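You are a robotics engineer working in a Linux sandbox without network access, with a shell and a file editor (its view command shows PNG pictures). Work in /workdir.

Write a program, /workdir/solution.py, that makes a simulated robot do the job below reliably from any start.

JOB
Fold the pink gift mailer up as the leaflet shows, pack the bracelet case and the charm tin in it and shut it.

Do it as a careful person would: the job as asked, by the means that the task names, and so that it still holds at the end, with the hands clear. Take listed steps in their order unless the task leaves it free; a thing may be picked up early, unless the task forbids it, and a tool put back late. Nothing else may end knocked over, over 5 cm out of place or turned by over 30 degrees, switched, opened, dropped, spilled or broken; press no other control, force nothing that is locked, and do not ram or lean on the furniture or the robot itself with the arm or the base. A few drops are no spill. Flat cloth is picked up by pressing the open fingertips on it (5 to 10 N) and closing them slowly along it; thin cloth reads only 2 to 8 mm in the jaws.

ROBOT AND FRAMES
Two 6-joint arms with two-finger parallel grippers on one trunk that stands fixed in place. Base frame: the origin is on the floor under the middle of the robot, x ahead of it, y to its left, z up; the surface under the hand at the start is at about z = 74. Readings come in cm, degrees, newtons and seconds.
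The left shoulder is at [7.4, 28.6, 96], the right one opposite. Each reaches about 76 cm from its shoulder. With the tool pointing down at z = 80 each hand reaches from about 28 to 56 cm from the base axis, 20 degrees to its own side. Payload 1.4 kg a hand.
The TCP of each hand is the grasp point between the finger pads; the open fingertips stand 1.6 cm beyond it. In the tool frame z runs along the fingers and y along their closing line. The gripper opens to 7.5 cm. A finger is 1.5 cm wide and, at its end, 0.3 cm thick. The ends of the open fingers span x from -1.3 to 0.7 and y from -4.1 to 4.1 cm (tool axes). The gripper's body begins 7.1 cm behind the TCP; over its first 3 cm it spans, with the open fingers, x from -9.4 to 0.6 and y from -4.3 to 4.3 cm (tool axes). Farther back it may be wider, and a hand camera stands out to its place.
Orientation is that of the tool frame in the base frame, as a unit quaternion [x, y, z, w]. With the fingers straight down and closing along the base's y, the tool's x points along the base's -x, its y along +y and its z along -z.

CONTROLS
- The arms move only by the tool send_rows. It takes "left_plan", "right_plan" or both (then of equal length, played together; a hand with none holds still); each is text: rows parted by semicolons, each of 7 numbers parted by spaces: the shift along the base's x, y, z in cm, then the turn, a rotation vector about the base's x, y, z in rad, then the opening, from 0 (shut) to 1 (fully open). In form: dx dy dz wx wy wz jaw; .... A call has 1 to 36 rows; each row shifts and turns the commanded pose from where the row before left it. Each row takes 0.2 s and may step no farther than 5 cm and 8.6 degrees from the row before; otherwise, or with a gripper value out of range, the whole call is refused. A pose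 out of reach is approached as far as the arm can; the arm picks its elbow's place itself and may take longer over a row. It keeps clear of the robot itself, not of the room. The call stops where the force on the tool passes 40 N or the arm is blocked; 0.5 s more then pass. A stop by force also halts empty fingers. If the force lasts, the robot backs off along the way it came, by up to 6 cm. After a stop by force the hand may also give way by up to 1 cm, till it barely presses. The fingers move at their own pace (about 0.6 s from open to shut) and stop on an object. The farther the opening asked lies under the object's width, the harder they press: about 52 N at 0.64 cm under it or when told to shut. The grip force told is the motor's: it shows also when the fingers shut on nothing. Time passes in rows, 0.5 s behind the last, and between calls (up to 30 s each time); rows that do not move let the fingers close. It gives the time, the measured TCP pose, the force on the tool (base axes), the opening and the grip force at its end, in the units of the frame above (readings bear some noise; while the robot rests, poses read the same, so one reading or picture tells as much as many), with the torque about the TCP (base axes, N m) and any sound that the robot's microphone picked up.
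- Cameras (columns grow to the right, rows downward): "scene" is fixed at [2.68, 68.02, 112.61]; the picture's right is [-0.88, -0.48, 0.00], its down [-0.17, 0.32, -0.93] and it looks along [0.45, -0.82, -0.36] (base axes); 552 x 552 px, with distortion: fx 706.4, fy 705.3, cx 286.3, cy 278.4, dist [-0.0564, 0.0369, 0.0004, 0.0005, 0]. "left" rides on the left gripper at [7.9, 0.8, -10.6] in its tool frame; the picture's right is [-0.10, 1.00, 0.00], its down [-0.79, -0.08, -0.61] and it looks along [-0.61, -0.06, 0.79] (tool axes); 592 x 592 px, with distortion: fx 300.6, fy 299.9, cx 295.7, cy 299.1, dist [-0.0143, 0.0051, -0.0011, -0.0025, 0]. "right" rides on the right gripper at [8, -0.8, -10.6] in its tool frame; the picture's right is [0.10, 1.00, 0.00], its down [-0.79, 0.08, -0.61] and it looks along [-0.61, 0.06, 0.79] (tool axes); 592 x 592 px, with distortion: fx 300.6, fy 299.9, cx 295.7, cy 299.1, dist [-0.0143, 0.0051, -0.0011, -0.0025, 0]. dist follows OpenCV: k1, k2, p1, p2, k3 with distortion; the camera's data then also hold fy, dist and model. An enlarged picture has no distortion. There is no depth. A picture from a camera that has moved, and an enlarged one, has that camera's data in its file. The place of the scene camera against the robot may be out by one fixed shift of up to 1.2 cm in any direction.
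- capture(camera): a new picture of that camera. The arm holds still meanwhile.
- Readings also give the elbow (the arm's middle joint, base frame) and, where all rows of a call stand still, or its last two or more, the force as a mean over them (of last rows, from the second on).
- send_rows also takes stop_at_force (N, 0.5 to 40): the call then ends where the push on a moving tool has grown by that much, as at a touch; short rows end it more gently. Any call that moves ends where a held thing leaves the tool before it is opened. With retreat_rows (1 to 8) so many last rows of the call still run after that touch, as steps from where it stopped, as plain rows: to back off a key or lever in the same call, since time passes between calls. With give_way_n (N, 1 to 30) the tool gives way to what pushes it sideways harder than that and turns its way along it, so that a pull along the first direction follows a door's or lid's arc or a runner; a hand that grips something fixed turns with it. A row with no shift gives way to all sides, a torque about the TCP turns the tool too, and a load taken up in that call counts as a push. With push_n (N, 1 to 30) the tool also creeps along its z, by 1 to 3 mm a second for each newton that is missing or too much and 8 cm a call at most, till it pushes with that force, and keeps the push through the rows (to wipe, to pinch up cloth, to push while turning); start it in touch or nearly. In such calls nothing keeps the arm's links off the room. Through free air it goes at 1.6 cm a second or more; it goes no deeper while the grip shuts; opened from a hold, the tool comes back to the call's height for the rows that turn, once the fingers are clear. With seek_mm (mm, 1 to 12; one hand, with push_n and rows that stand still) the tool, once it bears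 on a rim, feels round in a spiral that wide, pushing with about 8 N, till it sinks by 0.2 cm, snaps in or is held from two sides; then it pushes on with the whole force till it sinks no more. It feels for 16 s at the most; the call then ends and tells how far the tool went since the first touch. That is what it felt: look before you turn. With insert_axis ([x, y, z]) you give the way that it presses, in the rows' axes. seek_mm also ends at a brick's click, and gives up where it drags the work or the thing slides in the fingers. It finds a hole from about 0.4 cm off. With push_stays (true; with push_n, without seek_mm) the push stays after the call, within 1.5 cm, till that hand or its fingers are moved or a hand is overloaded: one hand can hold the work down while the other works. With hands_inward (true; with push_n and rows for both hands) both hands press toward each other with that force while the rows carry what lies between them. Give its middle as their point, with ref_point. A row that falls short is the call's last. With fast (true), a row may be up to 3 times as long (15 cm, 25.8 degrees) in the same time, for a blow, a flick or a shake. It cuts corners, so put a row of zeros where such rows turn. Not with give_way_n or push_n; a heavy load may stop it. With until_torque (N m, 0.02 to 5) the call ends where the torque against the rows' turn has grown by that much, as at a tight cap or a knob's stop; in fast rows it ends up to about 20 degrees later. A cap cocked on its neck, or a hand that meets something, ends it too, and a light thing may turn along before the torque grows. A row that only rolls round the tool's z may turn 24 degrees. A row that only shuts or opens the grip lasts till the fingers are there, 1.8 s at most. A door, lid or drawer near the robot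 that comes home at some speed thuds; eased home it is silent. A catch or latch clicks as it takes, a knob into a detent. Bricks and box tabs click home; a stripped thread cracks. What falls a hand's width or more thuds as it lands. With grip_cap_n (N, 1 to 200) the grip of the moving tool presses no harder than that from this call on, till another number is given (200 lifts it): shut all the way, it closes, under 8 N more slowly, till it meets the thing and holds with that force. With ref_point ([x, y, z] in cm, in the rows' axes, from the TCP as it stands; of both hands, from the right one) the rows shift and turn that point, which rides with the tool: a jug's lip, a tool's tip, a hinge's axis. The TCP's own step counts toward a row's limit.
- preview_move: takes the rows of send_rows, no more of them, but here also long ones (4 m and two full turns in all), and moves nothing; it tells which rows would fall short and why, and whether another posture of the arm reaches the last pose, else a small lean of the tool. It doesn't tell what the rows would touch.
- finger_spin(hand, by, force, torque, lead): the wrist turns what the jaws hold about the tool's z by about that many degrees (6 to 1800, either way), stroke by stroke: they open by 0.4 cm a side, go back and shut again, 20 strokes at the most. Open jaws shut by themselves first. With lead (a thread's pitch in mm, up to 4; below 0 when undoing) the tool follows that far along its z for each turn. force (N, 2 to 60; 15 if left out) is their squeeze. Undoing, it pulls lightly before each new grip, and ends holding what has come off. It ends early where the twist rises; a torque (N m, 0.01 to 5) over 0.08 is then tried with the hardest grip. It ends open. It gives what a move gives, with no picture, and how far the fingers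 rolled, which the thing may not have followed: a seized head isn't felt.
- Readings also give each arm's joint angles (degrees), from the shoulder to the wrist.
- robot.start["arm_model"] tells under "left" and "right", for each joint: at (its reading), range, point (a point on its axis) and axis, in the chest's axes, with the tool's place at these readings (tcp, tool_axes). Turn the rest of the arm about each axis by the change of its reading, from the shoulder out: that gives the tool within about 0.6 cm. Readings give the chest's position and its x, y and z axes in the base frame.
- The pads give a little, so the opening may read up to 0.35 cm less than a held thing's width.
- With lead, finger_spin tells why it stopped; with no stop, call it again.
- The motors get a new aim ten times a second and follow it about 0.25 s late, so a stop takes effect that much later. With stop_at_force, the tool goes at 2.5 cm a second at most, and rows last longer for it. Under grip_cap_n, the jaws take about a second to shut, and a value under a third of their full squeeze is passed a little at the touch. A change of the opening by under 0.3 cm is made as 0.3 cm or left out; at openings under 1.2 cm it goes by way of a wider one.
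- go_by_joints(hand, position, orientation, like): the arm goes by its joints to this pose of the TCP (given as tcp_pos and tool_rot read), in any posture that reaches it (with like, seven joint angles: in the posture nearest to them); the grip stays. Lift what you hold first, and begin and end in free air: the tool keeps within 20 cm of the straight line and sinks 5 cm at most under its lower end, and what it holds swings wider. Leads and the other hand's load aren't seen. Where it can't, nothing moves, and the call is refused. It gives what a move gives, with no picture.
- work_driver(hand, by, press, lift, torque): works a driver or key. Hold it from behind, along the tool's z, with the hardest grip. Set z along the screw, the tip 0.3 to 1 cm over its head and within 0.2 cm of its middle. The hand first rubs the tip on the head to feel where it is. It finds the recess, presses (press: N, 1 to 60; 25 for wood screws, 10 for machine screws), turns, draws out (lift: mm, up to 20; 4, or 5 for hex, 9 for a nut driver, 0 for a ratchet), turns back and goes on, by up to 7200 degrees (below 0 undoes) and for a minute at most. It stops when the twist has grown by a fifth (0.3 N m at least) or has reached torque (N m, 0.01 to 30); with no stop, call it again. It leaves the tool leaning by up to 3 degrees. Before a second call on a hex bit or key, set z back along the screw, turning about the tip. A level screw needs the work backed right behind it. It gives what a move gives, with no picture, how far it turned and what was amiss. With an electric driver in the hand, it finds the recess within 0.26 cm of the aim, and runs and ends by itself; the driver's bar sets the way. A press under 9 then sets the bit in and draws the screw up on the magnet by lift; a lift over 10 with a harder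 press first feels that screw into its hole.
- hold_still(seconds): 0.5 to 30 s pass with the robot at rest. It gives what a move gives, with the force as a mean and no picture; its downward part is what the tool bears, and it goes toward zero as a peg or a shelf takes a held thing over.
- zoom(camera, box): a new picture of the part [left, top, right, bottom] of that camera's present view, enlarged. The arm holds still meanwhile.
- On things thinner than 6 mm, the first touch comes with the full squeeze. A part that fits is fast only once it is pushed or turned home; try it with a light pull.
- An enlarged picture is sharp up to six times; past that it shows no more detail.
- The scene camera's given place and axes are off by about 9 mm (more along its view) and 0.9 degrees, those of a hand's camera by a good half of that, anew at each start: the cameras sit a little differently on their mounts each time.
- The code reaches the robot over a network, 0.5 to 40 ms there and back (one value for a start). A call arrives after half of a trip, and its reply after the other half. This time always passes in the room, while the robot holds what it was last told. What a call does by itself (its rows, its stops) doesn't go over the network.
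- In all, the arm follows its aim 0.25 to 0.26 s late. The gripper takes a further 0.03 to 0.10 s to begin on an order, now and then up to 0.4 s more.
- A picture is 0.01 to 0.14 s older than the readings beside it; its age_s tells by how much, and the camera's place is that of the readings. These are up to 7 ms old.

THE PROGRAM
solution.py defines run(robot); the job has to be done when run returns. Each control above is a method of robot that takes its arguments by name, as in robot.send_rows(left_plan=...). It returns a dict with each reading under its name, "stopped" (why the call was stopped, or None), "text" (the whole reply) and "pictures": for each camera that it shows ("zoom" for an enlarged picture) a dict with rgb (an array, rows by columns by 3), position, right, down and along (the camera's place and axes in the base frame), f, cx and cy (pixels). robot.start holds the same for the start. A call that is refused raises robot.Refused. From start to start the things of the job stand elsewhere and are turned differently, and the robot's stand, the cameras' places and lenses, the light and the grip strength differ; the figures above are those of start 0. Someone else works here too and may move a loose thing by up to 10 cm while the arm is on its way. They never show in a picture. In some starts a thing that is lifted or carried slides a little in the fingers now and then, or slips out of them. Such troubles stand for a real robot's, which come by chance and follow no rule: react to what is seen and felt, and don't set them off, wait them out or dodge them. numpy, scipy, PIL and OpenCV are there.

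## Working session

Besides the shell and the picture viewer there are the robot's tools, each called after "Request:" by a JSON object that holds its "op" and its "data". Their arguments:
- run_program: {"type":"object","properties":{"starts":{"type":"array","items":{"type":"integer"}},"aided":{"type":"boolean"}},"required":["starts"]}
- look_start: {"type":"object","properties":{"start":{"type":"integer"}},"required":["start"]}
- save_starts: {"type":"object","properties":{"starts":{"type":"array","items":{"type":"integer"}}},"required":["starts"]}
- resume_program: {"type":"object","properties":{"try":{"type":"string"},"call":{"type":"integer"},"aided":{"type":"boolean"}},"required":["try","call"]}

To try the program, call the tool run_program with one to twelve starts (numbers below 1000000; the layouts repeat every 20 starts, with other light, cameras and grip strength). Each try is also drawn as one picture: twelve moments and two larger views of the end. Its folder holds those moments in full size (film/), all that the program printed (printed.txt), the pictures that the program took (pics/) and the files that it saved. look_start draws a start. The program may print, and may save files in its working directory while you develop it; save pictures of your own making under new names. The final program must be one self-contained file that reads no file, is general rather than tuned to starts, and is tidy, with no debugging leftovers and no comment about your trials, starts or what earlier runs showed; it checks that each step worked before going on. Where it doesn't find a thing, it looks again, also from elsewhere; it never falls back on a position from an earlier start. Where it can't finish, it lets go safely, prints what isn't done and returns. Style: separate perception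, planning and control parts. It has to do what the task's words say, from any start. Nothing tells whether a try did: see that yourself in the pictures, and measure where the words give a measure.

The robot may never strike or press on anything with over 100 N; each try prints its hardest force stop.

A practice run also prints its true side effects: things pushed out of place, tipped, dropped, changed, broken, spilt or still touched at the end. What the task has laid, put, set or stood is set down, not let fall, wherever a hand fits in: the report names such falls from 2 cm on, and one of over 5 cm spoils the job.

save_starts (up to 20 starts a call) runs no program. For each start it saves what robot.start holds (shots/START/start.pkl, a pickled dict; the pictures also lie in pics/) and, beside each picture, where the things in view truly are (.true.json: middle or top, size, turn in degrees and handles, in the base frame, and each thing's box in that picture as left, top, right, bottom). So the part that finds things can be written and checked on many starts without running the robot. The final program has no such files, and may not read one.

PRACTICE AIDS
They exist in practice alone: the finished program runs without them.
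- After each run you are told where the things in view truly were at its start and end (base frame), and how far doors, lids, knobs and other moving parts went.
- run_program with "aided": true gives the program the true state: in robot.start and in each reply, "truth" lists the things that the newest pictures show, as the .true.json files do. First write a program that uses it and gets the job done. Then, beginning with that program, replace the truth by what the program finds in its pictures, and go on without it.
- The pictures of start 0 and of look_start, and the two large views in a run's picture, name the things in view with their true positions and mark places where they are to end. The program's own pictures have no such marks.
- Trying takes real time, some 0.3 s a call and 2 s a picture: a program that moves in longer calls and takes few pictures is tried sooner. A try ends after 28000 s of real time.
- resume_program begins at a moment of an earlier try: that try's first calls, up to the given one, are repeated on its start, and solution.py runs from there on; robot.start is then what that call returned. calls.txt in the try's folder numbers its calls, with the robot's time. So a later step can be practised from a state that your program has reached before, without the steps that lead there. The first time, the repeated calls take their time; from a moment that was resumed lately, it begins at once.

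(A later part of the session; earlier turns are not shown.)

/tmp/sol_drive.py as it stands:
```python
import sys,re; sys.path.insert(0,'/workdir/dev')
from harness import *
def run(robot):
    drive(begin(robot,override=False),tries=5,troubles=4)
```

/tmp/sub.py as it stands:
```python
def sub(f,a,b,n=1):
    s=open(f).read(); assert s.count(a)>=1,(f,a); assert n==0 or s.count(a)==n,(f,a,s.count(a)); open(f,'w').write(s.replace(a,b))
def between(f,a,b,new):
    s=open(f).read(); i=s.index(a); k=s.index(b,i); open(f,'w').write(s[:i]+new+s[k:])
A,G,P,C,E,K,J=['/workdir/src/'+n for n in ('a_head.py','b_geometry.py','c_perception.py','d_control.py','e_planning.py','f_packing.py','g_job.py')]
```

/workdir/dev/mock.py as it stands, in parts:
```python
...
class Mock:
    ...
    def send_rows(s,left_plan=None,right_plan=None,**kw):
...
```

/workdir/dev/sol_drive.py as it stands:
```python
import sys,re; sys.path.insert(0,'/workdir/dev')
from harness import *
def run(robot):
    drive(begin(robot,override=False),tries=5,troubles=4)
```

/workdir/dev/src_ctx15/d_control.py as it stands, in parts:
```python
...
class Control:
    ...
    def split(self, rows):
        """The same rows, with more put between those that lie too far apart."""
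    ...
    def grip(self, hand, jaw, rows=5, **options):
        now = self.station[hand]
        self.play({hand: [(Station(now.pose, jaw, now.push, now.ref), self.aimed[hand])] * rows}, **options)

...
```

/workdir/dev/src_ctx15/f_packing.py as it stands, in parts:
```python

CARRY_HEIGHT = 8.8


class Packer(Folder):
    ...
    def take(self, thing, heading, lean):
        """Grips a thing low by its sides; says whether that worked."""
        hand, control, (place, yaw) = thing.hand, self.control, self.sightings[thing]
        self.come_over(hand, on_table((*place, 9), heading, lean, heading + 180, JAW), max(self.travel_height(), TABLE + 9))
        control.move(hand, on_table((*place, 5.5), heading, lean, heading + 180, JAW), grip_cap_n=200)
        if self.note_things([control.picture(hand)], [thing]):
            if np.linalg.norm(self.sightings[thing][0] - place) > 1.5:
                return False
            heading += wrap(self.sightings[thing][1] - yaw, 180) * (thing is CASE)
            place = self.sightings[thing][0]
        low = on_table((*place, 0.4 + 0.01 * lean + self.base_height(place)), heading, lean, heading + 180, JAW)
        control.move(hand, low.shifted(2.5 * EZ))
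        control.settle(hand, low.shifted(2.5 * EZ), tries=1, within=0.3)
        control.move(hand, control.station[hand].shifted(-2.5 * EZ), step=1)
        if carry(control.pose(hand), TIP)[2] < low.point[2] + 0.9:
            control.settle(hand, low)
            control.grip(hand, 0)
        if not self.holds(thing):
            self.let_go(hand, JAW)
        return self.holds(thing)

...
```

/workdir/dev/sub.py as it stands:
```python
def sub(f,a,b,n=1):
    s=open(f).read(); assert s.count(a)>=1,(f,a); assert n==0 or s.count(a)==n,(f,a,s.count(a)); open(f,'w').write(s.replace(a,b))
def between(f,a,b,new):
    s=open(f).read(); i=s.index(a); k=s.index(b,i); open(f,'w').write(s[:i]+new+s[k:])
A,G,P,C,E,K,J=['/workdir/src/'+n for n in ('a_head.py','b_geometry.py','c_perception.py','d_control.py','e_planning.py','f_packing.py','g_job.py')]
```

Request:
{"op": "resume_program", "data": {"try": "086_start201", "call": 674}}

```text
start 201: the program ran to its end; ended at 1220 s after 0 calls; force stops 0; side effects: none; picture: runs/087_start201/film.png
truly, at the start (base frame, cm): pink gift mailer middle [43.4, 15.3, 74.1], turned -151.0 degrees; bracelet case middle [40.1, -24.5, 74.9], turned -21.0 degrees; pink gift mailer inside top [43.5, 15.1, 74.3], turned -151.0 degrees; charm tin middle [55.4, 52.8, 74.8], turned -21.0 degrees; pink gift mailer inner wall middle [35.2, 30.0, 74.1], turned to -0.0 degrees (shut 90.0, open 0.0); pink gift mailer wall top middle [36.7, 27.2, 74.1], turned to -0.0 degrees (shut 90.0, open 0.0); pink gift mailer front wall middle [38.3, 24.5, 74.1], turned to -0.0 degrees (shut 90.0, open 0.0); pink gift mailer right lid wing middle [44.5, -8.0, 74.1], turned to 0.0 degrees (shut 90.0, open 0.0); pink gift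 mailer right front ear middle [28.4, 18.6, 74.1], turned to -0.0 degrees (shut 90.0, open 0.0); pink gift mailer left front ear middle [48.4, 29.8, 74.1], turned to -0.0 degrees (shut 90.0, open 0.0)
truly, at the end (base frame, cm): pink gift mailer middle [38.0, 5.4, 74.1], turned 177.0 degrees; bracelet case middle [39.9, -39.2, 74.9], turned -21.0 degrees; pink gift mailer inside top [38.0, 5.2, 74.3], turned 177.0 degrees; charm tin middle [55.4, 52.8, 74.8], turned -21.0 degrees; pink gift mailer lid flap middle [36.3, -23.1, 76.4], turned to 67.3 degrees (shut 90.0, open 0.0); pink gift mailer left lid wing middle [44.7, -15.9, 76.3], turned to 95.6 degrees (shut 90.0, open 0.0); pink gift mailer lid middle [36.8, -15.1, 74.1], turned to 0.0 degrees (shut 90.0, open 0.0); pink gift mailer right front ear middle [32.7, 13.1, 77.0], turned to 89.6 degrees (shut 90.0, open 0.0); pink gift mailer wall top middle [38.4, 12.7, 79.9], turned to 90.0 degrees (shut 90.0, open 0.0); pink gift mailer front wall middle [38.5, 13.1, 77.0], turned to 89.5 degrees (shut 90.0, open 0.0); pink gift mailer inner wall middle [38.4, 12.4, 77.0], turned to 89.3 degrees (shut 90.0, open 0.0); pink gift mailer back wall middle [37.4, -5.1, 74.1], turned to -0.0 degrees (shut 90.0, open 0.0); pink gift mailer right side middle [29.3, 5.9, 77.0], turned to 89.2 degrees (shut 90.0, open 0.0); pink gift mailer left back ear middle [43.3, -2.3, 77.0], turned to 88.1 degrees (shut 90.0, open 0.0); pink gift mailer right back ear middle [31.8, -1.1, 77.0], turned to 99.7 degrees (shut 90.0, open 0.0); pink gift mailer left side middle [46.7, 4.9, 77.0], turned to 89.2 degrees (shut 90.0, open 0.0)
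truly, parts that move: pink gift mailer inner wall turns from 90 (shut) to 0 (open) degrees: -0 at the start, -0 to 121.6 on the way, 89.3 at the end; pink gift mailer wall top turns from 90 (shut) to 0 (open) degrees: -0 at the start, -0 to 91.8 on the way, 90 at the end; pink gift mailer front wall turns from 90 (shut) to 0 (open) degrees: -0 at the start, -0.2 to 90.5 on the way, 89.5 at the end; pink gift mailer right lid wing turns from 90 (shut) to 0 (open) degrees: 0 at the start, 0 to 151.9 on the way, 90.1 at the end; pink gift mailer right front ear turns from 90 (shut) to 0 (open) degrees: -0 at the start, -25.6 to 162.7 on the way, 89.6 at the end; pink gift mailer left front ear turns from 90 (shut) to 0 (open) degrees: -0 at the start, -4.8 to 162.7 on the way, 89.6 at the end; pink gift mailer right side turns from 90 (shut) to 0 (open) degrees: -0 at the start, -0.2 to 145.5 on the way, 89.2 at the end; pink gift mailer left side turns from 90 (shut) to 0 (open) degrees: -0 at the start, -0.1 to 137.1 on the way, 89.2 at the end
{'left_tcp_pos': [29.24, 37.35, 93.81], 'left_force': [4.0, 0.6, 0.5], 'left_grip_width': 7.51, 'left_grasp_force': 0.0, 'right_tcp_pos': [38.63, -38.46, 80.54], 'right_force': [-0.4, -1.3, 2.2], 'right_grip_width': 7.47, 'right_grasp_force': 0.0}
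```

Request:
{"op": "resume_program", "data": {"try": "086_start201", "call": 682}}

```text
start 201: the program ran to its end; ended at 1228 s after 0 calls; force stops 0; side effects: order bracelet broken; order bracelet is still touched; picture: runs/088_start201/film.png
truly, at the start (base frame, cm): pink gift mailer middle [43.4, 15.3, 74.1], turned -151.0 degrees; bracelet case middle [40.1, -24.5, 74.9], turned -21.0 degrees; pink gift mailer inside top [43.5, 15.1, 74.3], turned -151.0 degrees; charm tin middle [55.4, 52.8, 74.8], turned -21.0 degrees; pink gift mailer inner wall middle [35.2, 30.0, 74.1], turned to -0.0 degrees (shut 90.0, open 0.0); pink gift mailer wall top middle [36.7, 27.2, 74.1], turned to -0.0 degrees (shut 90.0, open 0.0); pink gift mailer front wall middle [38.3, 24.5, 74.1], turned to -0.0 degrees (shut 90.0, open 0.0); pink gift mailer right lid wing middle [44.5, -8.0, 74.1], turned to 0.0 degrees (shut 90.0, open 0.0); pink gift mailer right front ear middle [28.4, 18.6, 74.1], turned to -0.0 degrees (shut 90.0, open 0.0); pink gift mailer left front ear middle [48.4, 29.8, 74.1], turned to -0.0 degrees (shut 90.0, open 0.0)
truly, at the end (base frame, cm): pink gift mailer middle [38.0, 5.4, 74.1], turned 177.0 degrees; bracelet case middle [40.2, -39.3, 82.7], turned -22.0 degrees; pink gift mailer inside top [38.0, 5.2, 74.3], turned 177.0 degrees; charm tin middle [55.4, 52.8, 74.8], turned -21.0 degrees; pink gift mailer lid flap middle [36.3, -23.1, 76.4], turned to 67.3 degrees (shut 90.0, open 0.0); pink gift mailer left lid wing middle [44.7, -15.9, 76.3], turned to 95.6 degrees (shut 90.0, open 0.0); pink gift mailer lid middle [36.8, -15.1, 74.1], turned to 0.0 degrees (shut 90.0, open 0.0); pink gift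 mailer wall top middle [38.4, 12.7, 79.9], turned to 90.0 degrees (shut 90.0, open 0.0); pink gift mailer front wall middle [38.5, 13.1, 77.0], turned to 89.5 degrees (shut 90.0, open 0.0); pink gift mailer back wall middle [37.4, -5.1, 74.1], turned to -0.0 degrees (shut 90.0, open 0.0); pink gift mailer right side middle [29.3, 5.9, 77.0], turned to 89.2 degrees (shut 90.0, open 0.0); pink gift mailer left back ear middle [43.3, -2.3, 77.0], turned to 88.1 degrees (shut 90.0, open 0.0); pink gift mailer right back ear middle [31.8, -1.1, 77.0], turned to 99.7 degrees (shut 90.0, open 0.0); pink gift mailer left side middle [46.7, 4.9, 77.0], turned to 89.2 degrees (shut 90.0, open 0.0)
truly, parts that move: pink gift mailer inner wall turns from 90 (shut) to 0 (open) degrees: -0 at the start, -0 to -0 on the way, -0 at the end; pink gift mailer wall top turns from 90 (shut) to 0 (open) degrees: -0 at the start, -0 to 90 on the way, 90 at the end; pink gift mailer front wall turns from 90 (shut) to 0 (open) degrees: -0 at the start, -0 to 89.5 on the way, 89.5 at the end; pink gift mailer right lid wing turns from 90 (shut) to 0 (open) degrees: 0 at the start, 0 to 0 on the way, 0 at the end; pink gift mailer right front ear turns from 90 (shut) to 0 (open) degrees: -0 at the start, -0 to -0 on the way, -0 at the end; pink gift mailer left front ear turns from 90 (shut) to 0 (open) degrees: -0 at the start, -0 to -0 on the way, -0 at the end; pink gift mailer lid flap turns from 90 (shut) to 0 (open) degrees: 67.3 at the start, 67.3 to 67.3 on the way, 67.3 at the end; pink gift mailer left lid wing turns from 90 (shut) to 0 (open) degrees: 95.6 at the start, 95.6 to 95.6 on the way, 95.6 at the end
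{'left_tcp_pos': [29.21, 37.36, 93.82], 'left_force': [2.7, -0.3, -0.4], 'left_grip_width': 7.51, 'left_grasp_force': 0.1, 'right_tcp_pos': [39.64, -38.81, 83.6], 'right_force': [0.9, -0.3, -4.0], 'right_grip_width': 4.85, 'right_grasp_force': 53.6}
```

Request:
{"op": "resume_program", "data": {"try": "086_start201", "call": 680}}

```text
start 201: the program ran to its end; ended at 1225 s after 0 calls; force stops 0; side effects: none; picture: runs/089_start201/film.png
truly, at the start (base frame, cm): pink gift mailer middle [43.4, 15.3, 74.1], turned -151.0 degrees; bracelet case middle [40.1, -24.5, 74.9], turned -21.0 degrees; pink gift mailer inside top [43.5, 15.1, 74.3], turned -151.0 degrees; charm tin middle [55.4, 52.8, 74.8], turned -21.0 degrees; pink gift mailer inner wall middle [35.2, 30.0, 74.1], turned to -0.0 degrees (shut 90.0, open 0.0); pink gift mailer wall top middle [36.7, 27.2, 74.1], turned to -0.0 degrees (shut 90.0, open 0.0); pink gift mailer front wall middle [38.3, 24.5, 74.1], turned to -0.0 degrees (shut 90.0, open 0.0); pink gift mailer right lid wing middle [44.5, -8.0, 74.1], turned to 0.0 degrees (shut 90.0, open 0.0); pink gift mailer right front ear middle [28.4, 18.6, 74.1], turned to -0.0 degrees (shut 90.0, open 0.0); pink gift mailer left front ear middle [48.4, 29.8, 74.1], turned to -0.0 degrees (shut 90.0, open 0.0)
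truly, at the end (base frame, cm): pink gift mailer middle [38.0, 5.4, 74.1], turned 177.0 degrees; bracelet case middle [39.9, -39.2, 74.9], turned -21.0 degrees; pink gift mailer inside top [38.0, 5.2, 74.3], turned 177.0 degrees; charm tin middle [55.4, 52.8, 74.8], turned -21.0 degrees; pink gift mailer lid flap middle [36.3, -23.1, 76.4], turned to 67.3 degrees (shut 90.0, open 0.0); pink gift mailer left lid wing middle [44.7, -15.9, 76.3], turned to 95.6 degrees (shut 90.0, open 0.0); pink gift mailer lid middle [36.8, -15.1, 74.1], turned to 0.0 degrees (shut 90.0, open 0.0); pink gift mailer wall top middle [38.4, 12.7, 79.9], turned to 90.0 degrees (shut 90.0, open 0.0); pink gift mailer front wall middle [38.5, 13.1, 77.0], turned to 89.5 degrees (shut 90.0, open 0.0); pink gift mailer back wall middle [37.4, -5.1, 74.1], turned to -0.0 degrees (shut 90.0, open 0.0); pink gift mailer right side middle [29.3, 5.9, 77.0], turned to 89.2 degrees (shut 90.0, open 0.0); pink gift mailer left back ear middle [43.3, -2.3, 77.0], turned to 88.1 degrees (shut 90.0, open 0.0); pink gift mailer right back ear middle [31.8, -1.1, 77.0], turned to 99.7 degrees (shut 90.0, open 0.0); pink gift mailer left side middle [46.7, 4.9, 77.0], turned to 89.2 degrees (shut 90.0, open 0.0)
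truly, parts that move: pink gift mailer inner wall turns from 90 (shut) to 0 (open) degrees: -0 at the start, -0 to -0 on the way, -0 at the end; pink gift mailer wall top turns from 90 (shut) to 0 (open) degrees: -0 at the start, -0 to 90 on the way, 90 at the end; pink gift mailer front wall turns from 90 (shut) to 0 (open) degrees: -0 at the start, -0 to 89.5 on the way, 89.5 at the end; pink gift mailer right lid wing turns from 90 (shut) to 0 (open) degrees: 0 at the start, 0 to 0 on the way, 0 at the end; pink gift mailer right front ear turns from 90 (shut) to 0 (open) degrees: -0 at the start, -0 to -0 on the way, -0 at the end; pink gift mailer left front ear turns from 90 (shut) to 0 (open) degrees: -0 at the start, -0 to -0 on the way, -0 at the end; pink gift mailer lid flap turns from 90 (shut) to 0 (open) degrees: 67.3 at the start, 67.3 to 67.3 on the way, 67.3 at the end; pink gift mailer left lid wing turns from 90 (shut) to 0 (open) degrees: 95.6 at the start, 95.6 to 95.6 on the way, 95.6 at the end
{'left_tcp_pos': [29.21, 37.36, 93.81], 'left_force': [3.0, -0.3, -0.3], 'left_grip_width': 7.51, 'left_grasp_force': 0.1, 'right_tcp_pos': [39.25, -38.61, 75.8], 'right_force': [5.3, -1.3, -3.8], 'right_grip_width': 7.47, 'right_grasp_force': 0.0}
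```

```bash
cd /workdir && cat > solution.py <<'E'
def run(robot):
    z="0 0 0 0 0 0 0"
    for cap in (15,20,25,30,35,40):
        r=robot.send_rows(right_plan="; ".join([z]*7),grip_cap_n=cap)
        print(cap,r['t'],r['right_grip_width'],r['right_grasp_force'],[l for l in r['text'].split('\n') if 'heard' in l])
E
```

```text
(no output)
```

Request:
{"op": "resume_program", "data": {"try": "086_start201", "call": 680}}

```text
start 201: the program ran to its end; ended at 1238 s after 6 calls; force stops 0; side effects: order bracelet is still touched; picture: runs/090_start201/film.png
truly, at the start (base frame, cm): pink gift mailer middle [43.4, 15.3, 74.1], turned -151.0 degrees; bracelet case middle [40.1, -24.5, 74.9], turned -21.0 degrees; pink gift mailer inside top [43.5, 15.1, 74.3], turned -151.0 degrees; charm tin middle [55.4, 52.8, 74.8], turned -21.0 degrees; pink gift mailer inner wall middle [35.2, 30.0, 74.1], turned to -0.0 degrees (shut 90.0, open 0.0); pink gift mailer wall top middle [36.7, 27.2, 74.1], turned to -0.0 degrees (shut 90.0, open 0.0); pink gift mailer front wall middle [38.3, 24.5, 74.1], turned to -0.0 degrees (shut 90.0, open 0.0); pink gift mailer right lid wing middle [44.5, -8.0, 74.1], turned to 0.0 degrees (shut 90.0, open 0.0); pink gift mailer right front ear middle [28.4, 18.6, 74.1], turned to -0.0 degrees (shut 90.0, open 0.0); pink gift mailer left front ear middle [48.4, 29.8, 74.1], turned to -0.0 degrees (shut 90.0, open 0.0)
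truly, at the end (base frame, cm): pink gift mailer middle [38.0, 5.4, 74.1], turned 177.0 degrees; bracelet case middle [40.2, -39.2, 75.1], turned -22.0 degrees; pink gift mailer inside top [38.0, 5.2, 74.3], turned 177.0 degrees; charm tin middle [55.4, 52.8, 74.8], turned -21.0 degrees; pink gift mailer lid flap middle [36.3, -23.1, 76.4], turned to 67.3 degrees (shut 90.0, open 0.0); pink gift mailer left lid wing middle [44.7, -15.9, 76.3], turned to 95.6 degrees (shut 90.0, open 0.0); pink gift mailer lid middle [36.8, -15.1, 74.1], turned to 0.0 degrees (shut 90.0, open 0.0); pink gift mailer wall top middle [38.4, 12.7, 79.9], turned to 90.0 degrees (shut 90.0, open 0.0); pink gift mailer front wall middle [38.5, 13.1, 77.0], turned to 89.5 degrees (shut 90.0, open 0.0); pink gift mailer back wall middle [37.4, -5.1, 74.1], turned to -0.0 degrees (shut 90.0, open 0.0); pink gift mailer right side middle [29.3, 5.9, 77.0], turned to 89.2 degrees (shut 90.0, open 0.0); pink gift mailer left back ear middle [43.3, -2.3, 77.0], turned to 88.1 degrees (shut 90.0, open 0.0); pink gift mailer right back ear middle [31.8, -1.1, 77.0], turned to 99.7 degrees (shut 90.0, open 0.0); pink gift mailer left side middle [46.7, 4.9, 77.0], turned to 89.2 degrees (shut 90.0, open 0.0)
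truly, parts that move: pink gift mailer inner wall turns from 90 (shut) to 0 (open) degrees: -0 at the start, -0 to -0 on the way, -0 at the end; pink gift mailer wall top turns from 90 (shut) to 0 (open) degrees: -0 at the start, -0 to 90 on the way, 90 at the end; pink gift mailer front wall turns from 90 (shut) to 0 (open) degrees: -0 at the start, -0 to 89.5 on the way, 89.5 at the end; pink gift mailer right lid wing turns from 90 (shut) to 0 (open) degrees: 0 at the start, 0 to 0 on the way, 0 at the end; pink gift mailer right front ear turns from 90 (shut) to 0 (open) degrees: -0 at the start, -0 to -0 on the way, -0 at the end; pink gift mailer left front ear turns from 90 (shut) to 0 (open) degrees: -0 at the start, -0 to -0 on the way, -0 at the end; pink gift mailer lid flap turns from 90 (shut) to 0 (open) degrees: 67.3 at the start, 67.3 to 67.3 on the way, 67.3 at the end; pink gift mailer left lid wing turns from 90 (shut) to 0 (open) degrees: 95.6 at the start, 95.6 to 95.6 on the way, 95.6 at the end
15 1228.3 5.33 12.0 []
20 1230.2 5.29 16.2 []
25 1232.1 5.25 21.5 []
30 1234.0 5.22 27.4 []
35 1236.0 5.22 33.8 []
40 1237.9 5.22 33.5 []
```

```bash
cd /workdir && python - <<'E'
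import sys; sys.path.insert(0,'dev')
from sub import *
sub(K,"CARRY_HEIGHT = 8.8\n","CARRY_HEIGHT = 8.8\nGENTLE_GRIP = 24        # newtons; the full squeeze would crush a thing\n")
sub(K,"""            control.grip(hand, 0)
        if not self.holds""","""            control.grip(hand, 0, rows=7, grip_cap_n=GENTLE_GRIP)
        if not self.holds""")
E
python - <<'E'
import cv2,numpy as np,glob,os
ims=[]
for d,lo,hi in (('086_start200',56,135),('086_start209',56,135)):
    fs=[f for f in sorted(glob.glob(f'/workdir/runs/{d}/pics/*.png')) if lo<=int(os.path.basename(f).split('_')[0])<=hi]
    print(d,[os.path.basename(f) for f in fs])
E
for d in 200 209; do grep -n capture runs/086_start$d/calls.txt | awk '{print $1}' | cut -d: -f1 | head -60| tr '\n' ' '; echo; done
```

```text
086_start200 ['058_left.png', '080_left.png', '082_left.png', '085_left.png', '087_left.png', '091_right.png', '093_right.png', '096_right.png', '098_right.png', '102_left.png', '105_left.png', '108_right.png', '111_right.png', '113_right.png', '115_right.png', '118_right.png', '120_right.png', '122_right.png', '124_right.png', '128_left.png', '130_left.png', '133_left.png', '135_left.png']
086_start209 ['057_left.png', '060_left.png', '082_left.png', '085_left.png', '087_left.png', '090_left.png', '094_right.png', '096_right.png', '098_right.png', '101_right.png', '105_left.png', '107_left.png', '111_right.png', '113_right.png', '116_right.png', '118_right.png', '120_right.png', '123_right.png', '125_right.png', '127_right.png', '131_left.png', '133_left.png']
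6 8 10 12 16 18 20 22 25 27 29 31 33 35 38 40 42 44 46 65 67 69 71 74 76 78 80 83 85 88 90 92 94 96 98 100 102 105 107 109 111 113 115 130 169 171 174 176 178 180 182 184 187 189 191 193 195 197 218 220 
6 8 10 12 16 18 20 22 25 27 29 31 33 35 38 40 42 44 46 48 67 69 71 73 76 78 80 82 85 87 90 92 94 96 98 100 102 104 107 109 111 113 115 117 119 134 167 169 172 174 176 178 180 182 185 187 189 191 193 195 
```

```bash
cd /workdir && python - <<'E'
import cv2,numpy as np,glob,os
ims=[]
for d,n in (('086_start200',"007_left 014_left 058_left 080_left 087_left"),('086_start209',"007_left 057_left 060_left 082_left 090_left")):
  for k in n.split():
    f=f'runs/{d}/pics/{k}.png'
    if not os.path.exists(f): f=sorted(glob.glob(f'runs/{d}/pics/*left.png'),key=lambda g:abs(int(os.path.basename(g).split('_')[0])-int(k[:3])))[0]
    im=cv2.resize(cv2.imread(f)[:460],(320,249),interpolation=cv2.INTER_AREA); cv2.putText(im,os.path.basename(f),(5,20),0,0.6,(255,255,255),2); ims.append(im)
cv2.imwrite('/tmp/a.png',np.vstack([np.hstack(ims[i:i+5]) for i in range(0,10,5)]))
E
cp dev/sol_drive.py solution.py; sed -n 150,260p dev/harness.py
```

```text
Estimate.shows=_dev_shows
def _dev_note(j,pictures,things):
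    r=j.control.robot
    if CFG['mock']:
        for th in things:
            if th not in j.sightings and th.name in r.T: j.sightings[th]=(vec(*r.T[th.name]['centre'][:2]),r.T[th.name]['yaw'])
        return things
    seen=_note(j,pictures,things); views=j.estimate.views(pictures)
    for p in pictures: p.__dict__.pop('contrast',None)
    pickle.dump(dict(views=views,names=[t.name for t in things],T=dict(r.T),where=where()),open('thing_%03d.pkl'%r.n,'wb'))
    for th in things:
        s='THING #%d %s %s'%(r.n,th.name,j.sightings[th][0].round(1) if th in seen else 'NOT SEEN')
        if th in seen and th.name in r.T: t=r.T[th.name]; s+=' err%s %.0f tilt%s'%((j.sightings[th][0]-t['centre'][:2]).round(1),wrap(j.sightings[th][1]-t['yaw'],180),t['tilt'])
        log(s)
    return seen
Mover.note_things=_dev_note
def save_job(j,name):
    c=j.control; r=c.robot; c.robot=None; S=j.sightings; j.sightings={t.name:v for t,v in S.items()}; rd=c.reading; c.reading={k:v for k,v in rd.items() if k not in('pictures','truth')}
    try: pickle.dump(dict(obj=j,n=r.n,T=r.T),open('ck_%03d.pkl'%r.n,'wb'))
    finally: c.robot=r; j.sightings=S; c.reading=rd
def load_job(robot,path):
    d=pickle.load(open(path,'rb')); r=Spy(robot); r.n=d['n']; r.T={**d['T'],**r.T}; j=d['obj']; j.control.robot=r
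    j.sightings={t:j.sightings[t.name] for t in THINGS if t.name in j.sightings}
    for k,v in dict(overloads=0,adrift=set()).items(): j.control.__dict__.setdefault(k,v)
    j.control.__dict__.setdefault('clicked',j.__dict__.get('locked',False))
    for k,v in dict(passed=set(),seated=j.control.clicked,unsure={},hoped={},pressed=False,fixed=set(TRAY) if j.__dict__.get('locked') else set(),lost=False,surveys=1,tries=Counter(),calibrated=True).items(): j.__dict__.setdefault(k,v)
    if j.__dict__.get('closed'): j.fixed|=set(COVER)
    return j
def begin(robot,ck=None,**cfg):
    j=load_job(robot,ck) if ck else Job(Spy(robot))
    CFG.update(job=j,mock=type(robot).__name__=='Mock',**cfg)
    if CFG['mock']: mock_perception(j)
    return j
def mock_perception(j):
    r=j.control.robot
    def fit_pose(e,pictures,wanted=None):
        if j.room is None: cen,yaw=r.box(); e.place((*cen[:2],yaw),1,1)
        return True
    Estimate.fit_pose=fit_pose
    class R(Room):
        def see_table(s,views): pass
        def __init__(s,views,card,things):
            import __main__; i=__main__.START; s.y=np.arange(-68,68,0.25); E=EDGES[i]; s.edge=E; s.stands=np.where(s.y>-2,E+34.8,np.where(s.y>-36,E+36.5,86))
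    globals()['Room']=R; globals()['save_job']=lambda *a:None
    Packer.holds=lambda s,t:True
    _press=Folder.__dict__.get('_press',Folder.press_front); Folder._press=_press
    def press(s,*a): _press(s,*a); s.control.clicked=True
    Folder.press_front=press
EDGES=[22,30.75,17,16,25,19,23,20,22,20,17,15.5,28.5,14.75,21,24,20,21,24,30.75]
class Halt(BaseException): pass
_next=Job.next_step; _back=Mover.back_off
def _dev_next(j):
    step=_next(j)
    if step is None: log('DONE #%d t=%.0f'%(j.control.robot.n,j.control.robot.t)); return None
    save_job(j,''); log('STEP #%d %s  t=%.0f'%(j.control.robot.n,step[0],j.control.robot.t),j.pose.round(1))
    if CFG.get('until') and CFG['until'] in step[0]: raise Halt
    if j.tries[step[0]]>=CFG['tries']: log('GIVE UP',step[0]); raise Halt
    return step
def _dev_back(j):
    t=sys.exc_info()[1]; log('TROUBLE #%d'%j.control.robot.n,str(t)[:110],' > '.join('%s:%d'%(f.name,f.lineno) for f in traceback.extract_tb(t.__traceback__) if '/src/' in f.filename))
    CFG['troubles']-=1
    if CFG['troubles']<0: raise Halt
    _back(j)
Job.next_step=_dev_next; Mover.back_off=_dev_back
def drive(j,until=None,tries=4,troubles=2):
    CFG.update(until=until,tries=tries,troubles=troubles)
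    try: log('LEFT',j.work()); j.park(*HANDS)
    except Halt: pass
```

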